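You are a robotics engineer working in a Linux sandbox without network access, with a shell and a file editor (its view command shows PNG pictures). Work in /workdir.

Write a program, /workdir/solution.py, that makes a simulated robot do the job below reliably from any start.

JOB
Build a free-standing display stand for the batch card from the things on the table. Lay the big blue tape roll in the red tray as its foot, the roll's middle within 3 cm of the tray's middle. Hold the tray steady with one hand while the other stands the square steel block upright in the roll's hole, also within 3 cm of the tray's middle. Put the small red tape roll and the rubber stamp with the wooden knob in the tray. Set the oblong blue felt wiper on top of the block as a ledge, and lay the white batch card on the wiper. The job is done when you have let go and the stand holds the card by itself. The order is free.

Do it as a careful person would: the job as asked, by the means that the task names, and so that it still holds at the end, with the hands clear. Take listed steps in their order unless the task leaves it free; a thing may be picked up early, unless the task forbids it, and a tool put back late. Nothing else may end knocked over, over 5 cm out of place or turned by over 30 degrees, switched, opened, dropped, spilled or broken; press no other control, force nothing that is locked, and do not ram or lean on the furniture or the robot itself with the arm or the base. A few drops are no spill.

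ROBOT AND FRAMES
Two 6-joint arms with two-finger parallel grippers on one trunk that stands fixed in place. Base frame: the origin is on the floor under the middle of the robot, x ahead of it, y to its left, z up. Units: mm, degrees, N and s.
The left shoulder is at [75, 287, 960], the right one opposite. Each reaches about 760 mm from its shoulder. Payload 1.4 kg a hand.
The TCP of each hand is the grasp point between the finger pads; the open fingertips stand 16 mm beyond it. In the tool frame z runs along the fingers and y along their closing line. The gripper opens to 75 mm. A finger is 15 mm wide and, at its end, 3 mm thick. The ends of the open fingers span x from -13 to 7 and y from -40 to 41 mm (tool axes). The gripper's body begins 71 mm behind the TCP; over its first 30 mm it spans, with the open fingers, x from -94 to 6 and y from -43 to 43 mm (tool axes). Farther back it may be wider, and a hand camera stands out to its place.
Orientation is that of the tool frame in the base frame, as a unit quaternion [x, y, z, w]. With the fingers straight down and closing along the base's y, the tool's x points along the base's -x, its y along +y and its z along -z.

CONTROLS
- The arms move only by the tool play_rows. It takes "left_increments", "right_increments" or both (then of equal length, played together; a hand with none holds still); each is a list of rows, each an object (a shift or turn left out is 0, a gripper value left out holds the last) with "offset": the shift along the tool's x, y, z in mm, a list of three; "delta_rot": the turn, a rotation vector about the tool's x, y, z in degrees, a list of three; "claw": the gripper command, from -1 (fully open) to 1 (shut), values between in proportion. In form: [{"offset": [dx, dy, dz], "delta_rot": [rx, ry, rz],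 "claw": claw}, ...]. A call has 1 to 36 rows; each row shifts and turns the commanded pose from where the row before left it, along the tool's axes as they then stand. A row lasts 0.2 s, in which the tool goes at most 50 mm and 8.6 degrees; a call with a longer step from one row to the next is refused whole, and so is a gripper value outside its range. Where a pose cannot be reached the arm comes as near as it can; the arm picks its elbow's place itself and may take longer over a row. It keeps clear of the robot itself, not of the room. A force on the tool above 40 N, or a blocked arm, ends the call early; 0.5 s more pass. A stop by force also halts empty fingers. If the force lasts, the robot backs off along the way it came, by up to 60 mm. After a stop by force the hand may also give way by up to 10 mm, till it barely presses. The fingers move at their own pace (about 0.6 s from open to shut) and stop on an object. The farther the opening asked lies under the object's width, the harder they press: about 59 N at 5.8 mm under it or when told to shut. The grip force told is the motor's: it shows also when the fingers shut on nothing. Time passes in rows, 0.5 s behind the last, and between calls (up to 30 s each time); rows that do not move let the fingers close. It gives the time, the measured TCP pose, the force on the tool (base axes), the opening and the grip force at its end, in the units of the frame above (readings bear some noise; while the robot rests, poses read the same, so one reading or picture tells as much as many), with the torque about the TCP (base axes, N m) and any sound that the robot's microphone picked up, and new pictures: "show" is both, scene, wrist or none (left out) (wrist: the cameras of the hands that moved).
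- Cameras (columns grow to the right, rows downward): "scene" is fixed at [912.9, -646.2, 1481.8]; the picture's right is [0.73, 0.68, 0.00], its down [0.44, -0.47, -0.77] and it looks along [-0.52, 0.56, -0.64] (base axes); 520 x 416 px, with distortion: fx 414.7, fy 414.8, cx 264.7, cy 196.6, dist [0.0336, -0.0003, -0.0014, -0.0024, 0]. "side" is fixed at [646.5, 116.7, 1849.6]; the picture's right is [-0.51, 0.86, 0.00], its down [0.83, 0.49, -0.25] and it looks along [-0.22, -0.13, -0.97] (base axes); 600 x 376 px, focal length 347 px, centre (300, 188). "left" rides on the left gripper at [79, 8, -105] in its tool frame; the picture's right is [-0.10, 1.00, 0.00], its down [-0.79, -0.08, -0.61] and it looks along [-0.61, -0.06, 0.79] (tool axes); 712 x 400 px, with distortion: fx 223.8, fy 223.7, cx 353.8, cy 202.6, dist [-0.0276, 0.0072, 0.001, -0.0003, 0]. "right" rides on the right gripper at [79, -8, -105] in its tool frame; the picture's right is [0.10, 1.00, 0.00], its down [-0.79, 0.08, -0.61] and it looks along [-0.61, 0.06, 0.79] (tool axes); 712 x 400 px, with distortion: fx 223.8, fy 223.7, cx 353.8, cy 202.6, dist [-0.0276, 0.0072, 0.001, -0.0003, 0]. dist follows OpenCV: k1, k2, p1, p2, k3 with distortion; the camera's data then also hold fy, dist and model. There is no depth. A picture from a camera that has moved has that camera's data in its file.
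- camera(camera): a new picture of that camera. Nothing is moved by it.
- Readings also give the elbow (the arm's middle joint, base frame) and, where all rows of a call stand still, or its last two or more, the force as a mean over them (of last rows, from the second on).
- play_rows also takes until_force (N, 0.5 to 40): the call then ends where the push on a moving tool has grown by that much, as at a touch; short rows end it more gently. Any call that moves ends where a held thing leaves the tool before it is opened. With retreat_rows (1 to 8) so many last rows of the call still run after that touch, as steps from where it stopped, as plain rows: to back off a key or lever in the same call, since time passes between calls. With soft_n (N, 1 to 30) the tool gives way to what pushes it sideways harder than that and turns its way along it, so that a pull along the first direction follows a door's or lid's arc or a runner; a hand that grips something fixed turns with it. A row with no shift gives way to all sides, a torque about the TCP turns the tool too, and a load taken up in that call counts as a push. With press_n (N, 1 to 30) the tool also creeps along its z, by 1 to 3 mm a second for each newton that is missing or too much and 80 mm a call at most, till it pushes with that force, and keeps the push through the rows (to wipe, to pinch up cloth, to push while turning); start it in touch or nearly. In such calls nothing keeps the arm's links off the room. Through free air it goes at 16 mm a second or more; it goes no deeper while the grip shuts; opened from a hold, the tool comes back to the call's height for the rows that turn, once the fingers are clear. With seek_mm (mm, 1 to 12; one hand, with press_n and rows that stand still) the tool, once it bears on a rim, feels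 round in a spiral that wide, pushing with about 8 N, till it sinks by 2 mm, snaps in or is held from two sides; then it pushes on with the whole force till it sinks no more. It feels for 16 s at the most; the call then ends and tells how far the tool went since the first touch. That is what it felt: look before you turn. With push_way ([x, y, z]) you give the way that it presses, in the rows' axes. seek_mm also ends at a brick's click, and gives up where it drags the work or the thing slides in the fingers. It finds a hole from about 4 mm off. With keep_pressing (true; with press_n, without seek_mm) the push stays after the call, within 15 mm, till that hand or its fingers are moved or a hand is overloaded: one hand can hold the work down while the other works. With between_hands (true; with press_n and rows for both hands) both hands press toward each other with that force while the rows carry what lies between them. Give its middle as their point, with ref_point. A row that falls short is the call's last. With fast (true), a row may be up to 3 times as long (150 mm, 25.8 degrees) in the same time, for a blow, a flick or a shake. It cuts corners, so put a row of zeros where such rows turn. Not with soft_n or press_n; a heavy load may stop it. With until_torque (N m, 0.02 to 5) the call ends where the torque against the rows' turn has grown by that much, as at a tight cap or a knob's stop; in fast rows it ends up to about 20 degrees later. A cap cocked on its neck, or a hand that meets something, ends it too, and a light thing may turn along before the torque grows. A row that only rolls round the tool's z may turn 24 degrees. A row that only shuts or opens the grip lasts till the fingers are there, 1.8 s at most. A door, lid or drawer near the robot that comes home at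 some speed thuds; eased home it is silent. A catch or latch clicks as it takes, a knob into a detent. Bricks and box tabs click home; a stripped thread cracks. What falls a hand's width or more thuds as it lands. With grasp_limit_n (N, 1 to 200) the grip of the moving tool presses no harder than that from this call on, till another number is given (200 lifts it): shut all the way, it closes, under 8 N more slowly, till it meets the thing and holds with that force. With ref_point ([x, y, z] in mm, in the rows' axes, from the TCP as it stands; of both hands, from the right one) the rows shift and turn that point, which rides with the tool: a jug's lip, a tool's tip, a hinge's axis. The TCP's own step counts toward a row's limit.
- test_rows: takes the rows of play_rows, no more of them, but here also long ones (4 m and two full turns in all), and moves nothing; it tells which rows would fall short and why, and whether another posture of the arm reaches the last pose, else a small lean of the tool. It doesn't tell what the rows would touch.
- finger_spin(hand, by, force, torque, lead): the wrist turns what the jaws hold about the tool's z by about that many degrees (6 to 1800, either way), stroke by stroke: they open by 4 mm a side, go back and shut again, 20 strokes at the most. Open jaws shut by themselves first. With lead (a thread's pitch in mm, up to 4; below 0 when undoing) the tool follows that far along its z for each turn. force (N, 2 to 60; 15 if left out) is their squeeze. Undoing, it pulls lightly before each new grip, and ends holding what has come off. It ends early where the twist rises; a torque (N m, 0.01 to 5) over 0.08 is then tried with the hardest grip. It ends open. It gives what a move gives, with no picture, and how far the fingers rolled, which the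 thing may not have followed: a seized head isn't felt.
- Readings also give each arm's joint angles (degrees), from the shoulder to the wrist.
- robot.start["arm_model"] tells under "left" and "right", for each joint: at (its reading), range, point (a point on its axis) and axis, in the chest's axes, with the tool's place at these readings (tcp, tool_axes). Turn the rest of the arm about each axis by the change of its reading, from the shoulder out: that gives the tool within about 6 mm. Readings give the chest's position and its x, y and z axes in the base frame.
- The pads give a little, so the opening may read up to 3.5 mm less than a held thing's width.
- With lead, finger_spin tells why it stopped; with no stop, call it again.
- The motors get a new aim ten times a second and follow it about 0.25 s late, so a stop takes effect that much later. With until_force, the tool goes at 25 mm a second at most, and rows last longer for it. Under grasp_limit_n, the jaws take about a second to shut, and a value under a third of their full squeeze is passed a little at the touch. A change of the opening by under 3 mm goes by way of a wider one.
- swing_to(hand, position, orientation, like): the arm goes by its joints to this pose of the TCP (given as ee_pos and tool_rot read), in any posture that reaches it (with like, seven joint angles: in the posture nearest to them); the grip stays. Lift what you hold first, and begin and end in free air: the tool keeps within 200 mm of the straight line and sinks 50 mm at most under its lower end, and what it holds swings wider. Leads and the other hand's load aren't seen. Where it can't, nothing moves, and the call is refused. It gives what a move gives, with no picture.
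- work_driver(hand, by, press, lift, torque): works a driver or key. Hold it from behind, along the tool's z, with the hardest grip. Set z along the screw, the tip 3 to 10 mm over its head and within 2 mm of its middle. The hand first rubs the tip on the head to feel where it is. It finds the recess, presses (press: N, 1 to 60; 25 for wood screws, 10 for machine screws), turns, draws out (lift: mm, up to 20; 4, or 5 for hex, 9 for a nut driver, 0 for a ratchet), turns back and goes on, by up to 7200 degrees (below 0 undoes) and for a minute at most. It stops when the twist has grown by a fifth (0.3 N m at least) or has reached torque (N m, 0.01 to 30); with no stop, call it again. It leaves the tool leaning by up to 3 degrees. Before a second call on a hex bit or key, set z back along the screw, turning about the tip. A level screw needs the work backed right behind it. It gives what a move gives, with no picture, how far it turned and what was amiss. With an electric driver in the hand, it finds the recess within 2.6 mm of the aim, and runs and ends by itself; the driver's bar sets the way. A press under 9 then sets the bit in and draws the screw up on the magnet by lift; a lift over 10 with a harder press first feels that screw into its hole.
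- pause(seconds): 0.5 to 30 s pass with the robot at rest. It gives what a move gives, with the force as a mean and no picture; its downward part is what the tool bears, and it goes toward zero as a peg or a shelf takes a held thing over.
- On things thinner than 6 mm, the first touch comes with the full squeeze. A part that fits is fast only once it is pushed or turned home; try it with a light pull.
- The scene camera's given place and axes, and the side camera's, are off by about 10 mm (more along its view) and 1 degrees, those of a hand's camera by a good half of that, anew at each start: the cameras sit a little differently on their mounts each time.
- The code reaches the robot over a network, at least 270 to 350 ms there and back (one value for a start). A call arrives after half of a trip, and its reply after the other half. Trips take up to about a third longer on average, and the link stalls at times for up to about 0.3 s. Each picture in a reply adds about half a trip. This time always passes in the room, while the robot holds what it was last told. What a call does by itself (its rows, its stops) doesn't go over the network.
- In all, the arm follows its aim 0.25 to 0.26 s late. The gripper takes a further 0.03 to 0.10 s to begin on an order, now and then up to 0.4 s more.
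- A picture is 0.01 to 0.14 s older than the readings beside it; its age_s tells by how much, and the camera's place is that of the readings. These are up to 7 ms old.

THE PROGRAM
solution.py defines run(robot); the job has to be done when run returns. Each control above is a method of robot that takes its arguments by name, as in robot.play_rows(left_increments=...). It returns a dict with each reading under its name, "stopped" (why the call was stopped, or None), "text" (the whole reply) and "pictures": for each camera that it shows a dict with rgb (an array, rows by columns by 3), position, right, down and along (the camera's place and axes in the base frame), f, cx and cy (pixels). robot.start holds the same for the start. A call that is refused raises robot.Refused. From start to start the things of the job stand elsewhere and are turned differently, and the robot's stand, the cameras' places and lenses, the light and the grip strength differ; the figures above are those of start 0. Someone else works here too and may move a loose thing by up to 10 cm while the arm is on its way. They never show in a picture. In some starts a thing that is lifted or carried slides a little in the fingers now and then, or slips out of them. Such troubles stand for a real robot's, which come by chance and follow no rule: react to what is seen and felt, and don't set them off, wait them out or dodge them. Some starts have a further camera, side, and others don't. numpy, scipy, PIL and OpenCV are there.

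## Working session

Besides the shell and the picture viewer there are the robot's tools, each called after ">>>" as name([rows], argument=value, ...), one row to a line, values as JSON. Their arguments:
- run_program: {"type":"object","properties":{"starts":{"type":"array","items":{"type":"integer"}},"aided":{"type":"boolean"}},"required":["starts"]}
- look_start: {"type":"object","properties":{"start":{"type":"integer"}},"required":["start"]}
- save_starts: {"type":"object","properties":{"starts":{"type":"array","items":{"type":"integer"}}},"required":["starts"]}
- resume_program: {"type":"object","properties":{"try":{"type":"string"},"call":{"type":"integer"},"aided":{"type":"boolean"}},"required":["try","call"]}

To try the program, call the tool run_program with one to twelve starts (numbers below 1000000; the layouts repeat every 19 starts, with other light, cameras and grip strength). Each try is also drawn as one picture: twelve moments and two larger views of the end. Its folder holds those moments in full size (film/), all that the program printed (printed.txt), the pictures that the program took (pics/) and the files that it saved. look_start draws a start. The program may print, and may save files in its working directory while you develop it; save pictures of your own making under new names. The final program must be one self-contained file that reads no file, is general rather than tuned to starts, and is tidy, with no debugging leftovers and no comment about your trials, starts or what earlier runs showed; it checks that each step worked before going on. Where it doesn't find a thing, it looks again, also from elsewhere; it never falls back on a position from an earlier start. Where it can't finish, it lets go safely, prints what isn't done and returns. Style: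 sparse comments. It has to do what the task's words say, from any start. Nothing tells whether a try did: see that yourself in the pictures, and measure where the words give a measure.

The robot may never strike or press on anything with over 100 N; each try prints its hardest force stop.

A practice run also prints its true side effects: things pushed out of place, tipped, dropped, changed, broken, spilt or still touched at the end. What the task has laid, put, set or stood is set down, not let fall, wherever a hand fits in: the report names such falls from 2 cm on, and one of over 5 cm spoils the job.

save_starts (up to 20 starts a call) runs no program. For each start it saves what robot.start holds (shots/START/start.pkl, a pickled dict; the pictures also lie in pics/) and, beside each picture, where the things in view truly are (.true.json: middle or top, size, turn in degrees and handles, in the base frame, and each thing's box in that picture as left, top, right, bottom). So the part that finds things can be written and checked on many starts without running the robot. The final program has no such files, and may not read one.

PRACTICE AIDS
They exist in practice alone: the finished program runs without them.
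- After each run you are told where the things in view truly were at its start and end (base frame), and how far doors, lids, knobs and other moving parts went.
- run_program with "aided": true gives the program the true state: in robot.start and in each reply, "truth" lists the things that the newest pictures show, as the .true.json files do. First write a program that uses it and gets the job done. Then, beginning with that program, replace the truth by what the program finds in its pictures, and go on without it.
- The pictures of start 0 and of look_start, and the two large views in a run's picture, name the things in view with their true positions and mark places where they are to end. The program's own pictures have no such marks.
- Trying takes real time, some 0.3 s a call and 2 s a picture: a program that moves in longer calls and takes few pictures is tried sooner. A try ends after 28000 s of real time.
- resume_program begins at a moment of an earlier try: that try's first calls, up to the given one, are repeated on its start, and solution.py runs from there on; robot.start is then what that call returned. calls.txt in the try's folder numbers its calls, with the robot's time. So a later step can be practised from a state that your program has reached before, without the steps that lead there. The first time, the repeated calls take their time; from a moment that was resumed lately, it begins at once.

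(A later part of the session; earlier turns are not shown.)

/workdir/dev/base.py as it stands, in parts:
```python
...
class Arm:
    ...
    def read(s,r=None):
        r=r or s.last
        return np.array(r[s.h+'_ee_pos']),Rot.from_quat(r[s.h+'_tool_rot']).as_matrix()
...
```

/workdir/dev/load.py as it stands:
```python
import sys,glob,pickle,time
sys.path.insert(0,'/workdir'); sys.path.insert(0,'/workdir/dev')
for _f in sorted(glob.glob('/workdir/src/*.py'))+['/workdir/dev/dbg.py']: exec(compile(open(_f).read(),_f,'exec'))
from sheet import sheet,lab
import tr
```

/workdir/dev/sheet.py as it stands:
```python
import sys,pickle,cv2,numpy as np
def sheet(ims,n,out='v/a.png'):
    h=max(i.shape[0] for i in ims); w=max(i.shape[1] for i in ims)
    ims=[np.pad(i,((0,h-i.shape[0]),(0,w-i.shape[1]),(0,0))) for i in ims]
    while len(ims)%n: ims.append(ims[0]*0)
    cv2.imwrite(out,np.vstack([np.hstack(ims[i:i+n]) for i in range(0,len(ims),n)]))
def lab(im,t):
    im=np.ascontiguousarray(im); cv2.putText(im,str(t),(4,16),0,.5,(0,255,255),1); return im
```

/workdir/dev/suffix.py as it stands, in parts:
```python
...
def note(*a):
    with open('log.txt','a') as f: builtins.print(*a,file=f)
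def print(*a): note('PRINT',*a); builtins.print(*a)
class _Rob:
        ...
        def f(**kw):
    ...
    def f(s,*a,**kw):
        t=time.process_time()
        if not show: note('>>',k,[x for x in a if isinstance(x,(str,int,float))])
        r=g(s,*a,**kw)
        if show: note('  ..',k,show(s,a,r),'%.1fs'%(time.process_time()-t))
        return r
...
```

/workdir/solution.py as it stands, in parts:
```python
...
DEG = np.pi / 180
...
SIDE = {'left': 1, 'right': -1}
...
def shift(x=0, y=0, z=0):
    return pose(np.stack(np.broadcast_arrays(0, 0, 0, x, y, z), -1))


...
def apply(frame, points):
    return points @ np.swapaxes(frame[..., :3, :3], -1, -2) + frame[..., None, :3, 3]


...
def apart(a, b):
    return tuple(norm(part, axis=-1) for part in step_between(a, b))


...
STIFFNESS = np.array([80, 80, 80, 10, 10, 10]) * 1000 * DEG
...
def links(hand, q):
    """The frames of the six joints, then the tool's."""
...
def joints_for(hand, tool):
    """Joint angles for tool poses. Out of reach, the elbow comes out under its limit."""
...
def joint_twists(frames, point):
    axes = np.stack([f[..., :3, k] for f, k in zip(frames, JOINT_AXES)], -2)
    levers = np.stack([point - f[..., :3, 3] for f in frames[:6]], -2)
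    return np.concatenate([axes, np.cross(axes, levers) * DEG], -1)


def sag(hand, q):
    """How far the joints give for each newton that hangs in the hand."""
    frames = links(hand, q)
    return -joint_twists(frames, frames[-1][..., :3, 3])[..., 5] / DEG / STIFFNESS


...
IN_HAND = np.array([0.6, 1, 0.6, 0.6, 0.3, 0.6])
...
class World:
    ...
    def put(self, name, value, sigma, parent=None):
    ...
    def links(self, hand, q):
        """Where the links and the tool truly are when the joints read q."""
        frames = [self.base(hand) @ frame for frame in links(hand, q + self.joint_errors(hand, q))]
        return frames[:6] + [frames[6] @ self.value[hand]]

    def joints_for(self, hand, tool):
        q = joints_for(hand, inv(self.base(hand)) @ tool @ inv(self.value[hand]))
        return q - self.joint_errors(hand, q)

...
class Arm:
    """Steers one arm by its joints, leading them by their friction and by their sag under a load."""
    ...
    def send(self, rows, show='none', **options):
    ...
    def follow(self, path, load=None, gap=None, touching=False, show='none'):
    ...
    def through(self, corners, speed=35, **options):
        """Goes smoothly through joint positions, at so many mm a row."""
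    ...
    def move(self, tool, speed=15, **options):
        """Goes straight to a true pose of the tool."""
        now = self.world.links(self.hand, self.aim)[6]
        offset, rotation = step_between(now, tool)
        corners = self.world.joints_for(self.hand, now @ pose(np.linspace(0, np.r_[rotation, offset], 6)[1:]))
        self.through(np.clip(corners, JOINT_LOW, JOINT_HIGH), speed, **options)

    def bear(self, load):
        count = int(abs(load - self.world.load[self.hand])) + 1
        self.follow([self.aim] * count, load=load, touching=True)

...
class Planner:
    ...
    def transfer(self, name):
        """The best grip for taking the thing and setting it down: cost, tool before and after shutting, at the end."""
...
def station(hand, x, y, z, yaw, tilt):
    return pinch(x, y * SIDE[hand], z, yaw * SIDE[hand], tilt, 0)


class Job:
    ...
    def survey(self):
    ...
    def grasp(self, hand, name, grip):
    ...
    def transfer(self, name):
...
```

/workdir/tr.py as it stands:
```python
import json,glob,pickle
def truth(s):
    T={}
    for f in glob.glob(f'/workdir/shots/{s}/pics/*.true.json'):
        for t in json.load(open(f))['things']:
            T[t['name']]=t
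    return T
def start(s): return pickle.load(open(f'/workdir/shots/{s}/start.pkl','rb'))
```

```bash
cd /workdir; cat > dev/t4.py <<'E'
exec(open('/workdir/dev/load.py').read())
np.set_printoptions(precision=2)
def grav(q):
    F=links('left',q); out=np.zeros(6)
    for k,m,p in ((1,12,[0,0,130]),(2,10,[130,0,55]),(3,4,[50,0,30]),(6,9,[-44,0,-120])):
        t=-joint_twists(F,apply(F[k],np.array([p]))[0])[:,5]/DEG/1000*m; t[k+1:]=0; out+=t
    return out
for d in sys.argv[1:]:
    R=pickle.load(open(d+'/rec.pkl','rb'))
    for h in SIDE:
        Rr=[r for r in R if r['h']==h]
        for loaded in (0,1):
            rows=[(r,r['q']-p['q']) for p,r in zip(Rr,Rr[1:]) if (r['load']>5)==loaded and abs(r['aim']-r['q']).max()<3 and r['cmd'][2]>40 and r['cmd'][3]<86 and (r['n']<146 or r['n']>190)]
            if len(rows)<10: continue
            o=np.array([r['cmd']-r['q']+r['load']*sag(h,r['q']) for r,_ in rows]); H=np.array([r['head'] for r,_ in rows]); dq=np.array([x for _,x in rows])
            G=np.array([abs(grav(r['q'])+r['load']*sag(h,r['q'])*STIFFNESS/1000) for r,_ in rows]); out=''
            for j in range(6):
                k=(abs(dq[:,j])>.3)&(dq[:,j]*H[:,j]>0); A=np.c_[H[k,j],H[k,j]*(G[k,j]-G[k,j].mean()),np.ones(k.sum())]
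                x=np.linalg.lstsq(A,o[k,j],rcond=None)[0]; out+=' | %.2f%+.3f(G%.1f) b%+.2f r%.2f'%(x[0],x[1],G[k,j].mean(),x[2],(o[k,j]-A@x).std())
            print(d[-6:],h[0],loaded,out)
            if d.endswith('4') and h=='left' and not loaded:
                for (r,x),oo in list(zip(rows,o))[:25]: print('    ',r['q'][1:4].round(),x.round(1),oo)
E
python dev/t4.py runs/009_start*
cat src/*.py dev/dbg.py dev/suffix.py > solution.py; cat >> solution.py <<'E'
_send=Arm.send
def _s(a,rows,*x,**k):
    if a.world.load[a.hand]>5 and rows[0]: rows=[r for r in rows if r]
    return _send(a,rows,*x,**k)
Arm.send=_s
def _exp(s):
    w=s.world; s.survey(); a=s.arms['left']
    c,b,af,e=Planner(w,'left').transfer('block'); s.grasp('left','block',b); w.put('block',inv(af),3*IN_HAND,'left'); a.held='block'
    def T(tag,f):
        note('TEST',tag); bl=''
        try: f()
        except Trouble as t: bl=str(t)[22:42]
        r=_REC[-1]; q=r['aim'] if bl else r['q']
        note('RES',tag,bl,'dist %.0f %.1f'%apart(links('left',r['cmd'])[6],links('left',q)[6]))
        if bl: a.through(joints_for('left',station('left',480,300,1020,0,54)),20)
    T('bear',lambda:a.bear(11.2)); T('lift',lambda:a.move(shift(z=40)@w.links('left',a.aim)[6],10)); T('up',lambda:a.through(a.aim+[0,-22,10,8,0,0],20))
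    T('go',lambda:a.through(joints_for('left',station('left',480,300,1020,0,54)),20))
    for k in range(3):
        r=s.robot.pause(seconds=.5+k); note('RES pause',r['stopped'],r['left_ee_pos'],links('left',w.joints['left'])[6][:3,3])
    for n in (1,1,1,1,1,2,2,2,3,3,3,4,5,8): T('still %d'%n,lambda:a.send([{}]*n))
    for v in (.5,-.5,1,-1,2,-2,3,-3,5,-5):
        T('slow %s'%v,lambda:a.follow(joints_for('left',shift(z=v*np.arange(1,11))@links('left',a.aim)[6])))
    for t in (40,42,44,46,48):
        T('go',lambda:a.through(joints_for('left',station('left',480,300,1020,0,t)),20)); T('still %d'%t,lambda:a.send([{}]*10))
Job.run=_exp
E
```

```text
start1 l 0  | 0.21+0.000(G0.0) b+0.12 r0.13 | 0.61+0.061(G7.1) b-0.16 r0.15 | 0.47-0.294(G5.4) b+0.04 r0.29 | 0.36-0.563(G0.8) b-0.15 r0.22 | 0.30+1.237(G0.1) b-0.12 r0.16 | 0.26+0.000(G0.0) b+0.01 r0.16
start1 r 0  | 0.16+0.000(G0.0) b-0.03 r0.11 | 0.63+0.060(G7.8) b-0.17 r0.21 | 0.43+0.282(G5.5) b+0.09 r0.27 | 0.31+0.528(G0.8) b-0.16 r0.23 | 0.34+0.307(G0.1) b+0.03 r0.16 | 0.32+0.000(G0.0) b-0.06 r0.16
start4 l 0  | 0.24+0.000(G0.0) b-0.12 r0.11 | 0.69+0.104(G7.9) b-0.08 r0.16 | 0.48+0.004(G5.4) b-0.11 r0.28 | 0.33+0.114(G0.7) b-0.03 r0.24 | 0.30-0.428(G0.1) b+0.08 r0.17 | 0.30+0.000(G0.0) b-0.12 r0.18
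     [14. 99. 27.] [-0.7 -3.3  6.3 -2.1  0.5 -0.9] [-0.22 -0.82  0.43 -0.63  0.3  -0.13]
     [15. 97. 30.] [-2.8  0.6 -2.2  3.1  1.8 -2.5] [-0.19  0.62 -0.71  0.37  0.29 -0.43]
     [14. 99. 29.] [ 0.1 -1.1  1.9 -0.9  0.   0.1] [ 0.15 -0.72  0.32 -0.04 -0.09  0.2 ]
     [14. 99. 30.] [ 0.  -0.1 -0.2  0.8  0.   0. ] [ 0.02 -0.76 -0.55  0.18  0.08  0.04]
     [24. 78. 53.] [-15.1   9.9 -20.8  23.6  -3.1 -12. ] [-0.14  0.58 -0.55  0.43 -0.44 -0.36]
     [28. 73. 54.] [ 0.2  4.2 -4.7  0.1  0.   0.1] [-0.02  0.95 -1.11  0.93 -0.36  0.14]
     [29. 72. 56.] [-2.5  0.8 -1.4  2.   1.1 -2.8] [-0.31  0.75 -0.69  0.35  0.31 -0.32]
     [28. 73. 55.] [ 0.3 -0.9  1.5 -0.2 -0.1  0.3] [ 0.2  -1.04  0.9  -0.9  -0.1   0.42]
     [28. 74. 56.] [ 0.1 -0.2  0.4  0.2  0.   0. ] [ 0.19 -0.7  -0.    0.49 -0.26  0.5 ]
     [ 8. 95. 47.] [ 39.3 -19.4  20.8  -8.3 -27.3  44.4] [ 0.26 -0.57  0.11 -0.15 -0.54  0.29]
     [11. 92. 46.] [-2.2  2.7 -2.1 -0.7  1.2 -2.1] [-0.38  0.61 -0.6  -0.14  0.32 -0.36]
     [14. 90. 46.] [-1.8  3.3 -2.7 -0.4  0.9 -1.8] [-0.35  0.51 -0.63 -0.3   0.4  -0.28]
     [13. 91. 46.] [-0.2 -0.9  1.5 -0.1  0.2 -0.2] [-0.31 -0.87  0.45 -0.5   0.28 -0.47]
     [14. 90. 47.] [ 0.1  0.3 -1.   0.8  0.   0. ] [-0.17  0.65 -0.54  0.23  0.24 -0.23]
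     [15. 86. 59.] [ 13.5   1.9  -4.   12.  -33.6  61. ] [ 0.1   0.25 -0.18 -0.06 -0.14  0.13]
     [15. 92. 54.] [-0.2 -0.5  5.3 -4.7  0.   0. ] [-0.07 -0.65  0.47 -0.46 -0.08 -0.43]
     [17. 85. 59.] [ 0.8  1.9 -6.4  5.1 -0.1  1.2] [ 0.23  0.48 -0.49  0.32 -0.49  0.1 ]
     [17. 86. 60.] [ 0.8 -0.2  1.1  0.3 -0.2  0.8] [ 0.13 -0.97  0.35  0.18 -0.35  0.39]
     [16. 87. 59.] [-0.1 -0.1  0.9 -0.7  0.1 -0.1] [-0.11 -0.6   0.42 -0.46 -0.23 -0.24]
     [25. 79. 36.] [-38.4   8.7  -8.  -23.1  53.2 -81.6] [-0.37  0.7  -0.45 -0.24  0.59 -0.41]
     [28. 72. 40.] [ 1.   3.1 -7.5  4.  -0.8  1. ] [ 0.15  0.8  -0.71  0.42 -0.15  0.19]
     [28. 68. 43.] [ 0.9 -0.3 -3.3  3.7 -0.7  0.7] [ 0.18 -0.67 -0.71  0.33 -0.2   0.42]
     [28. 67. 45.] [ 0.  -0.1 -1.4  1.4  0.   0.3] [ 0.21 -0.35 -0.48  0.35 -0.34  0.1 ]
     [28. 67. 45.] [-0.2 -0.1 -0.1  0.3  0.  -0.1] [-0.22  0.15 -1.05  0.75  0.31 -0.43]
     [15. 89. 60.] [ -0.3 -13.   21.8  15.4 -12.   -7.3] [-0.29 -0.77  0.45  0.16 -0.23 -0.58]
start4 l 1  | 0.21+0.000(G0.0) b+0.01 r0.09 | 0.86+0.048(G12.0) b-0.08 r0.19 | 0.55+0.026(G9.0) b+0.09 r0.31 | 0.33-0.158(G1.6) b+0.84 r0.38 | 0.26+0.431(G0.1) b+0.07 r0.18 | 0.31-2.266(G0.0) b+0.09 r0.16
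start4 r 0  | 0.18+0.000(G0.0) b+0.05 r0.09 | 0.60+0.070(G6.9) b-0.17 r0.16 | 0.48-0.043(G5.4) b+0.06 r0.25 | 0.42+0.154(G0.7) b-0.16 r0.24 | 0.27+0.111(G0.1) b+0.00 r0.15 | 0.28+0.000(G0.0) b+0.09 r0.12
start9 l 0  | 0.19+0.000(G0.0) b-0.01 r0.10 | 0.65+0.059(G7.6) b-0.10 r0.19 | 0.48-0.028(G5.4) b+0.02 r0.36 | 0.36+0.089(G0.8) b-0.13 r0.25 | 0.40+0.515(G0.1) b-0.02 r0.16 | 0.25+0.000(G0.0) b-0.03 r0.12
start9 l 1  | 0.19+0.000(G0.0) b-0.15 r0.09 | 0.91-0.004(G12.5) b-0.15 r0.16 | 0.66+0.043(G8.6) b+0.08 r0.33 | 0.45-0.189(G1.2) b-0.75 r0.23 | 0.35-0.099(G0.1) b-0.15 r0.19 | 0.29+0.844(G0.0) b-0.27 r0.14
start9 r 0  | 0.20+0.000(G0.0) b-0.00 r0.11 | 0.58+0.072(G7.3) b-0.14 r0.19 | 0.46+0.021(G5.4) b-0.08 r0.31 | 0.37+0.489(G0.8) b+0.06 r0.26 | 0.32+0.620(G0.1) b+0.05 r0.17 | 0.28+0.000(G0.0) b+0.00 r0.15
```

>>> run_program(starts=[4], aided=true)

```text
start 4: the program crashed; ended at 81 s after 19 calls; force stops 0; side effects: end block is still touched; picture: runs/010_start4/film.png
truly, at the start (base frame, mm): masking tape middle [538.0, -339.0, 792.0], turned -158.0 degrees; reject tray middle [479.0, 30.0, 805.0], turned 158.0 degrees; height gauge block middle [526.0, 283.0, 825.0], turned -17.0 degrees; insulating tape middle [510.0, 397.0, 789.0], turned -175.0 degrees; rubber stamp middle [413.0, -453.0, 819.0], turned 169.0 degrees; felt wiper middle [397.0, -305.0, 801.0], turned 166.0 degrees; batch card middle [410.0, 290.0, 811.0], turned -90.0 degrees; thermal paste tub middle [410.0, 290.0, 795.0], turned -90.0 degrees; main switch middle [425.0, -707.0, 852.0], turned to 0.0 degrees (shut -90.0, open 0.0); feed start button middle [400.0, -780.0, 847.0], slid to -0.0 (shut 0.0, open 5.0); feed stop button middle [400.0, -840.0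, 847.0], slid to -0.0 (shut 0.0, open 5.0); clamp switch middle [660.0, -508.0, 838.0], turned to -45.0 degrees (shut -45.0, open 45.0); feed speed switch middle [480.0, -820.0, 853.0], turned to -45.0 degrees (shut -45.0, open 45.0); cell call button middle [660.0, -440.0, 832.0], slid to -0.0 (shut 0.0, open 5.0)
truly, at the end (base frame, mm): masking tape middle [538.0, -339.0, 792.0], turned -158.0 degrees; reject tray middle [479.0, 30.0, 805.0], turned 158.0 degrees; height gauge block middle [444.0, 300.0, 928.0], turned -4.0 degrees; insulating tape middle [510.0, 397.0, 789.0], turned -175.0 degrees; rubber stamp middle [413.0, -453.0, 819.0], turned 169.0 degrees; felt wiper middle [397.0, -305.0, 801.0], turned 166.0 degrees; batch card middle [410.0, 290.0, 811.0], turned -90.0 degrees; thermal paste tub middle [410.0, 290.0, 795.0], turned -90.0 degrees; main switch middle [425.0, -707.0, 852.0], turned to 0.0 degrees (shut -90.0, open 0.0); feed start button middle [400.0, -780.0, 847.0], slid to -0.0 (shut 0.0, open 5.0)
truly, parts that move: main switch turns from -90 (shut) to 0 (open) degrees: 0 at the start, 0 to 0 on the way, 0 at the end; feed start button slides from 0 (shut) to 5 (open) mm: -0 at the start, -0 to -0 on the way, -0 at the end; feed stop button slides from 0 (shut) to 5 (open) mm: -0 at the start, -0 to -0 on the way, -0 at the end; clamp switch turns from -45 (shut) to 45 (open) degrees: -45 at the start, -45 to -45 on the way, -45 at the end; feed speed switch turns from -45 (shut) to 45 (open) degrees: -45 at the start, -45 to -45 on the way, -45 at the end; cell call button slides from 0 (shut) to 5 (open) mm: -0 at the start, -0 to -0 on the way, -0 at the end; pusher back button slides from 0 (shut) to 5 (open) mm: -0 at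 the start, -0 to -0 on the way, -0 at the end; stack press button slides from 0 (shut) to 5 (open) mm: -0 at the start, -0 to -0 on the way, -0 at the end
Traceback (most recent call last):
  File "solution.py", line 1224, in run
    try: _J.run()
         ~~~~~~^^
  File "solution.py", line 1245, in _exp
    T('go',lambda:a.through(joints_for('left',station('left',480,300,1020,0,54)),20))
    ~^^^^^^^^^^^^^^^^^^^^^^^^^^^^^^^^^^^^^^^^^^^^^^^^^^^^^^^^^^^^^^^^^^^^^^^^^^^^^^^^
  File "solution.py", line 1243, in T
    if bl: a.through(joints_for('left',station('left',480,300,1020,0,54)),20)
           ~~~~~~~~~^^^^^^^^^^^^^^^^^^^^^^^^^^^^^^^^^^^^^^^^^^^^^^^^^^^^^^^^^
  File "solution.py", line 772, in through
    self.follow(np.array([np.interp(eased, marks, joint) for joint in corners.T]).T, **options)
    ~~~~~~~~~~~^^^^^^^^^^^^^^^^^^^^^^^^^^^^^^^^^^^^^^^^^^^^^^^^^^^^^^^^^^^^^^^^^^^^^^^^^^^^^^^^
  File "solution.py", line 757, in follow
    self.send(rows + [{}] * (4 if load > 5 or gap else 1), show)
    ~~~~~~~~~^^^^^^^^^^^^^^^^^^^^^^^^^^^^^^^^^^^^^^^^^^^^^^^^^^^
  File "solution.py", line 1232, in _s
    return _send(a,rows,*x,**k)
  File "solution.py", line 717, in send
    raise Trouble(f"the {self.hand} arm stopped: {reply['stopped']}")
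<run_path>.Trouble: the left arm stopped: stopped in row 9 (left hand): the arm was blocked; the commanded pose is now the measured one
```

```bash
cd /workdir; grep RES runs/010_start4/log.txt
```

```text
RES bear  dist 48 8.3
RES lift  dist 66 10.2
RES up  dist 48 9.7
RES go stopped in row 16 (l dist 94 18.1
```

```bash
cd /workdir && cat build.sh && wc -l src/*.py && cat src/a_geometry.py
```

```text
#!/bin/bash
cd /workdir
if [ "$1" = final ]; then cat src/*.py > solution.py; else cat src/*.py dev/dbg.py dev/suffix.py > solution.py; fi
python -c "import solution"
  272 src/a_geometry.py
  415 src/b_vision.py
   99 src/c_arm.py
  169 src/d_plan.py
  192 src/e_job.py
 1147 total
"""Builds the display stand for the batch card. Units: mm, degrees, N."""
import itertools

import cv2
import numpy as np
from numpy.linalg import inv, norm, solve
from scipy.spatial import ConvexHull
from scipy.spatial.distance import cdist
from scipy.spatial.transform import Rotation

DEG = np.pi / 180
TABLE = 780.0
TRAY_FLOOR = 4.0
SIDE = {'left': 1, 'right': -1}
OTHER = {'left': 'right', 'right': 'left'}


# Poses are 4 x 4 matrices, or stacks of them.

def pose(twist):
    twist = np.asarray(twist, float)
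    frame = np.zeros(twist.shape[:-1] + (4, 4))
    rotation = Rotation.from_rotvec(twist[..., :3].reshape(-1, 3) * DEG).as_matrix()
    frame[..., :3, :3] = rotation.reshape(twist.shape[:-1] + (3, 3))
    frame[..., :3, 3] = twist[..., 3:]
    frame[..., 3, 3] = 1
    return frame


def shift(x=0, y=0, z=0):
    return pose(np.stack(np.broadcast_arrays(0, 0, 0, x, y, z), -1))


def turn(x=0, y=0, z=0):
    return pose(np.stack(np.broadcast_arrays(x, y, z, 0, 0, 0), -1))


def nudged(frame, twist):
    origin = frame[:3, 3]
    return shift(*origin) @ pose(twist) @ shift(*-origin) @ frame


def apply(frame, points):
    return points @ np.swapaxes(frame[..., :3, :3], -1, -2) + frame[..., None, :3, 3]


def step_between(a, b):
    step = inv(a) @ b
    return step[..., :3, 3], Rotation.from_matrix(step[..., :3, :3]).as_rotvec() / DEG


def apart(a, b):
    return tuple(norm(part, axis=-1) for part in step_between(a, b))


def unit(vectors):
    return vectors / (norm(vectors, axis=-1, keepdims=True) + 1e-12)


def grid(*axes):
    return [axis.ravel() for axis in np.meshgrid(*axes, indexing='ij')]


# The robot.

JOINT_AXES = (2, 1, 1, 1, 2, 0)
JOINT_LOW = np.array([-120, -60, 22, -88, -88, -118])
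JOINT_HIGH = np.array([120, 115, 170, 88, 88, 118])
STIFFNESS = np.array([80, 80, 80, 10, 10, 10]) * 1000 * DEG
FINGER_OUTLINES = (
    [[9.6, -60.7, -66.1], [10.4, -59.8, -55.2], [9.5, -43.5, -13.7], [7.5, -40.1, 16],
     [6.7, -37.5, 16], [-6.9, -37.5, 14.3], [-53.6, -39, -45.6]],
    [[-41.5, 38.4, -33.6], [-7.7, 37.4, 12.9], [6.7, 37.5, 16], [7.5, 40.1, 16],
     [9.3, 44.1, -13.8], [9.3, 59.6, -50.8], [7.8, 60.6, -73.4]])


def read_pose(reply, hand):
    frame = shift(*reply[hand + '_ee_pos'])
    frame[:3, :3] = Rotation.from_quat(reply[hand + '_tool_rot']).as_matrix()
    return frame


def read_joints(reply, hand):
    q, s = reply[hand + '_joint angles'], SIDE[hand]
    return np.array([-s * q[0], q[1], q[3], q[4], s * (q[5] - 90), -s * q[6]])


def links(hand, q):
    """The frames of the six joints, then the tool's."""
    q = np.moveaxis(np.asarray(q, float), -1, 0)
    steps = [shift(60, 300 * SIDE[hand], 960) @ turn(z=q[0]), shift(20) @ turn(y=q[1]),
             shift(z=264) @ turn(y=q[2] - 90), shift(245, 0, 60) @ turn(y=q[3]),
             shift(74) @ turn(z=q[4]), turn(x=q[5]), turn(y=90) @ shift(44, 0, 166.3)]
    return list(itertools.accumulate(steps, np.matmul))


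def joints_for(hand, tool):
    """Joint angles for tool poses. Out of reach, the elbow comes out under its limit."""
    rotation = tool[..., :3, :3]
    wrist = tool[..., :3, 3] - rotation @ [44, 0, 166.3] - [60, 300 * SIDE[hand], 960]
    yaw = np.arctan2(wrist[..., 1], wrist[..., 0])
    out = np.stack([np.cos(yaw), np.sin(yaw), 0 * yaw], -1)
    across = np.einsum('...i,...ij->...j', np.cross([0, 0, 1], out), rotation)
    pitch = np.arctan2(-rotation[..., 2, 2], (out * rotation[..., 2]).sum(-1))
    swing = np.arcsin(np.clip(across[..., 2], -1, 1))
    roll = np.arctan2(across[..., 0], across[..., 1])
    ahead = np.hypot(wrist[..., 0], wrist[..., 1]) - 20 - 74 * np.cos(pitch)
    above = wrist[..., 2] + 74 * np.sin(pitch)
    upper, fore = 264, np.hypot(245, 60)
    bend = np.arccos(np.clip((ahead**2 + above**2 - upper**2 - fore**2) / (2 * upper * fore), -1, 1))
    shoulder = np.arctan2(ahead, above) - np.arctan2(fore * np.sin(bend), upper + fore * np.cos(bend))
    elbow = bend + np.arctan2(60, 245)
    return np.stack([yaw, shoulder, elbow, pitch - shoulder - elbow + np.pi / 2, swing, roll], -1) / DEG


def joint_twists(frames, point):
    axes = np.stack([f[..., :3, k] for f, k in zip(frames, JOINT_AXES)], -2)
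    levers = np.stack([point - f[..., :3, 3] for f in frames[:6]], -2)
    return np.concatenate([axes, np.cross(axes, levers) * DEG], -1)


def sag(hand, q):
    """How far the joints give for each newton that hangs in the hand."""
    frames = links(hand, q)
    return -joint_twists(frames, frames[-1][..., :3, 3])[..., 5] / DEG / STIFFNESS


def beads(start, end, count, radius):
    return np.c_[np.linspace(start, end, count), np.full(count, radius)]


def arm_pieces(hand, gap):
    """The arm as groups of spheres (x, y, z, radius), each with its link's number."""
    pieces = []
    for s in (-1, 1):
        rows = [beads([8, s * (gap / 2 + 21), -52], [8, s * (gap / 2 + 21), -70], 2, 2)]
        for z in (14.5, 8, 1, -7, -15, -27, -41, -58):
            r = np.interp(z, [-55, -14, 16], [11.5, 3, 1.5])
            y = s * (gap / 2 + r)
            rows.append(beads([8 - r, y, z], [r - 7 - 0.76 * (14.5 - z), y, z], 3, r))
        pieces.append((6, np.vstack(rows)))
    return pieces + [
        (6, np.vstack([beads([-7, y, -86], [-79, y, -86], 4, 15) for y in (-30, -10, 10, 30)])),
        (6, np.vstack([beads([20, 0, -112], [56, 0, -112], 3, 10), [82, 8 * SIDE[hand], -109, 19]])),
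        (6, beads([-44, 0, -130], [-44, 0, -166], 2, 45)),
        (3, beads([0, 0, 0], [74, 0, 55], 3, 42)),
        (2, beads([0, 0, 25], [245, 0, 60], 6, 42)),
        (1, beads([0, 0, 60], [0, 0, 264], 4, 48))]


def placed(frame, spheres):
    centres = apply(frame, spheres[:, :3])
    return np.concatenate([centres, np.broadcast_to(spheres[:, 3:], centres.shape[:-1] + (1,))], -1)


# The things.

class Part:
    """An upright prism with rounded corners and rims; with a wall it is hollow."""

    def __init__(self, length, width, low, high, corner=0, rims=(0, 0), wall=0, at=(0, 0), coloured=True):
        self.half = np.array([length, width, high - low]) / 2
        self.middle = np.array([*at, (low + high) / 2])
        self.corner, self.wall, self.coloured = corner, wall, coloured
        rings = [(corner - r + r * np.cos(a), s * (self.half[2] - r + r * np.sin(a)))
                 for s, r in zip((-1, 1), rims) for a in np.linspace(0, np.pi / 2, 5 if r > 8 else 3)]
        points = [[sx * (self.half[0] - corner + r * np.cos(a)), sy * (self.half[1] - corner + r * np.sin(a)), z]
                  for sx in (-1, 1) for sy in (-1, 1) for r, z in rings
                  for a in np.linspace(0, np.pi / 2, 3 + int(corner / 6))]
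        self.hull = ConvexHull(np.unique(np.round(points, 6), axis=0) + self.middle)
        self.planes = np.unique(self.hull.equations.round(4), axis=0)

    def distance(self, points):
        x, y, z = np.moveaxis(np.abs(points - self.middle) - self.half, -1, 0)
        flat = self.outside(x + self.corner, y + self.corner) - self.corner
        if self.wall:
            flat = np.abs(flat + self.wall / 2) - self.wall / 2
        return self.outside(flat, z)

    @staticmethod
    def outside(a, b):
        return np.sqrt(np.maximum(a, 0)**2 + np.maximum(b, 0)**2) + np.minimum(np.maximum(a, b), 0)

    def hides(self, eye, points):
        rays = points - eye
        slope = rays @ self.planes[:, :3].T + 1e-9
        crossing = -(self.planes[:, :3] @ eye + self.planes[:, 3] + 0.4) / slope
        enter = np.where(slope < 0, crossing, 0).max(1)
        leave = np.where(slope > 0, crossing, 1).min(1)
        hidden = enter < leave
        if self.wall:
            hidden &= (leave < 1) | (self.distance(eye + rays * enter[:, None]) < 0.5)
        return hidden

    def edges(self, spacing):
        """Rows of point, step along the edge, and the planes of the two faces that meet there."""
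        rows, planes = [], self.hull.equations
        for i, (corners, neighbours) in enumerate(zip(self.hull.simplices, self.hull.neighbors)):
            for k, j in enumerate(neighbours):
                if j > i and planes[i, :3] @ planes[j, :3] < 0.9999:
                    a, b = self.hull.points[np.delete(corners, k)]
                    if (b - a) @ np.cross(planes[i, :3], planes[j, :3]) < 0:
                        a, b = b, a
                    rows += edge_rows(a, b, spacing, np.r_[planes[i], planes[j]])
        return rows


def edge_rows(a, b, spacing, faces):
    count = max(1, round(norm(b - a) / spacing))
    return [np.r_[a + (b - a) * (k + 0.5) / count, (b - a) / count, faces] for k in range(count)]


def marking(line):
    line = np.asarray(line, float)
    return [row for a, b in zip(line, line[1:]) for row in edge_rows(a, b, 4, [0, 0, 0, 1, 0, 0, 0, -1])]


def core(radius, height):
    angles = np.linspace(2 * np.pi, 0, 49)
    return marking(np.c_[radius * np.cos(angles), radius * np.sin(angles), np.full(49, height)])


class Shape:
    def __init__(self, colour, parts, yaws=(0,), markings=(), spacing=4):
        self.colour, self.parts, self.yaws = colour, parts, yaws
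        self.edges = np.array([row for p in parts if p.coloured for row in p.edges(spacing)] + list(markings))
        self.height = self.edges[:, 2].max()
        points = np.array([row[:3] for p in parts for row in p.edges(spacing)]).reshape(-1, 3)
        points = points[np.argsort(-norm(points - [0, 0, self.height / 2], axis=1))]
        points = points[np.unique(np.floor(points / 14), axis=0, return_index=True)[1]]
        self.spheres = np.c_[points, np.ones(len(points))]

    def outline(self, eyes, stride=1):
        """For each eye (in the shape's frame): its number, and the edge rows that it sees as outline."""
        edges = self.edges[::stride]
        first = eyes @ edges[:, 6:9].T + edges[:, 9] > 0
        second = eyes @ edges[:, 10:13].T + edges[:, 13] > 0
        eye, row = np.nonzero(first | second if self.colour == 'steel' else first != second)
        return eye, edges[row, :3], edges[row, 3:6] * np.where(first[eye, row], 1, -1)[:, None], edges[row, 6:9].any(1)


def fixture(x0, x1, y0, y1, low, high):
    return Part(x1 - x0, y1 - y0, low, high, at=((x0 + x1) / 2, (y0 + y1) / 2), coloured=False)


def finger_shape(hand):
    lines = [np.array(line)[::SIDE[hand]] * [1, SIDE[hand], 1] for line in FINGER_OUTLINES]
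    return Shape('dark', [], markings=[row for line in lines for row in marking(line[::-1])])


SHAPES = {
    'tray': Shape('red', [Part(330, 200, 0, 50, 5, wall=4)], range(0, 180, 4), spacing=8),
    'blue roll': Shape('blue', [Part(112, 112, 0, 25, 56, wall=18)], markings=core(41, 25)),
    'red roll': Shape('red', [Part(62, 62, 0, 19, 31, wall=13)], markings=core(20.5, 19)),
    'wiper': Shape('azure', [Part(100, 50, 9, 14, 3, (0, 2.5)), Part(78, 24, 13, 42, 5, (0, 4.5)),
                             Part(98, 48, 0, 9, coloured=False)], range(0, 180, 10)),
    'stamp': Shape('wood', [Part(62, 32, 6, 17, 3, (0, 2.5)), Part(15, 15, 16, 50, 7.5),
                            Part(32, 32, 46, 78, 16, (16, 16)), Part(60, 30, 0, 6, coloured=False)],
                   range(0, 180, 15)),
    # The machine on the bench is placed by its green button.
    'machine': Shape('green', [Part(22, 22, 48, 53, 11), fixture(-42, 35, -165, 85, 0, 44),
                               fixture(-45, 200, 193, 257, 75, 115), fixture(5, 200, 613, 725, 0, 120),
                               fixture(-20, 40, 655, 725, 60, 120), fixture(40, 200, 613, 725, 0, 190),
                               fixture(90, 300, -245, 1200, 0, 120), fixture(-305, -105, -600, -277, 0, 85),
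                               fixture(-60, 300, -600, -245, 0, 250)]),
    'card': Shape('white', [Part(127, 76, 0, 1.6)], range(0, 180, 6)),
    'block': Shape('steel', [Part(40, 40, 0, 91)], range(0, 90, 15)),
    'tub': Shape(None, [Part(86, 86, 0, 30, 43)]),
    'left fingers': finger_shape('left'),
    'right fingers': finger_shape('right'),
}
THINGS = ('tray', 'blue roll', 'red roll', 'wiper', 'stamp', 'machine', 'card', 'block')
```

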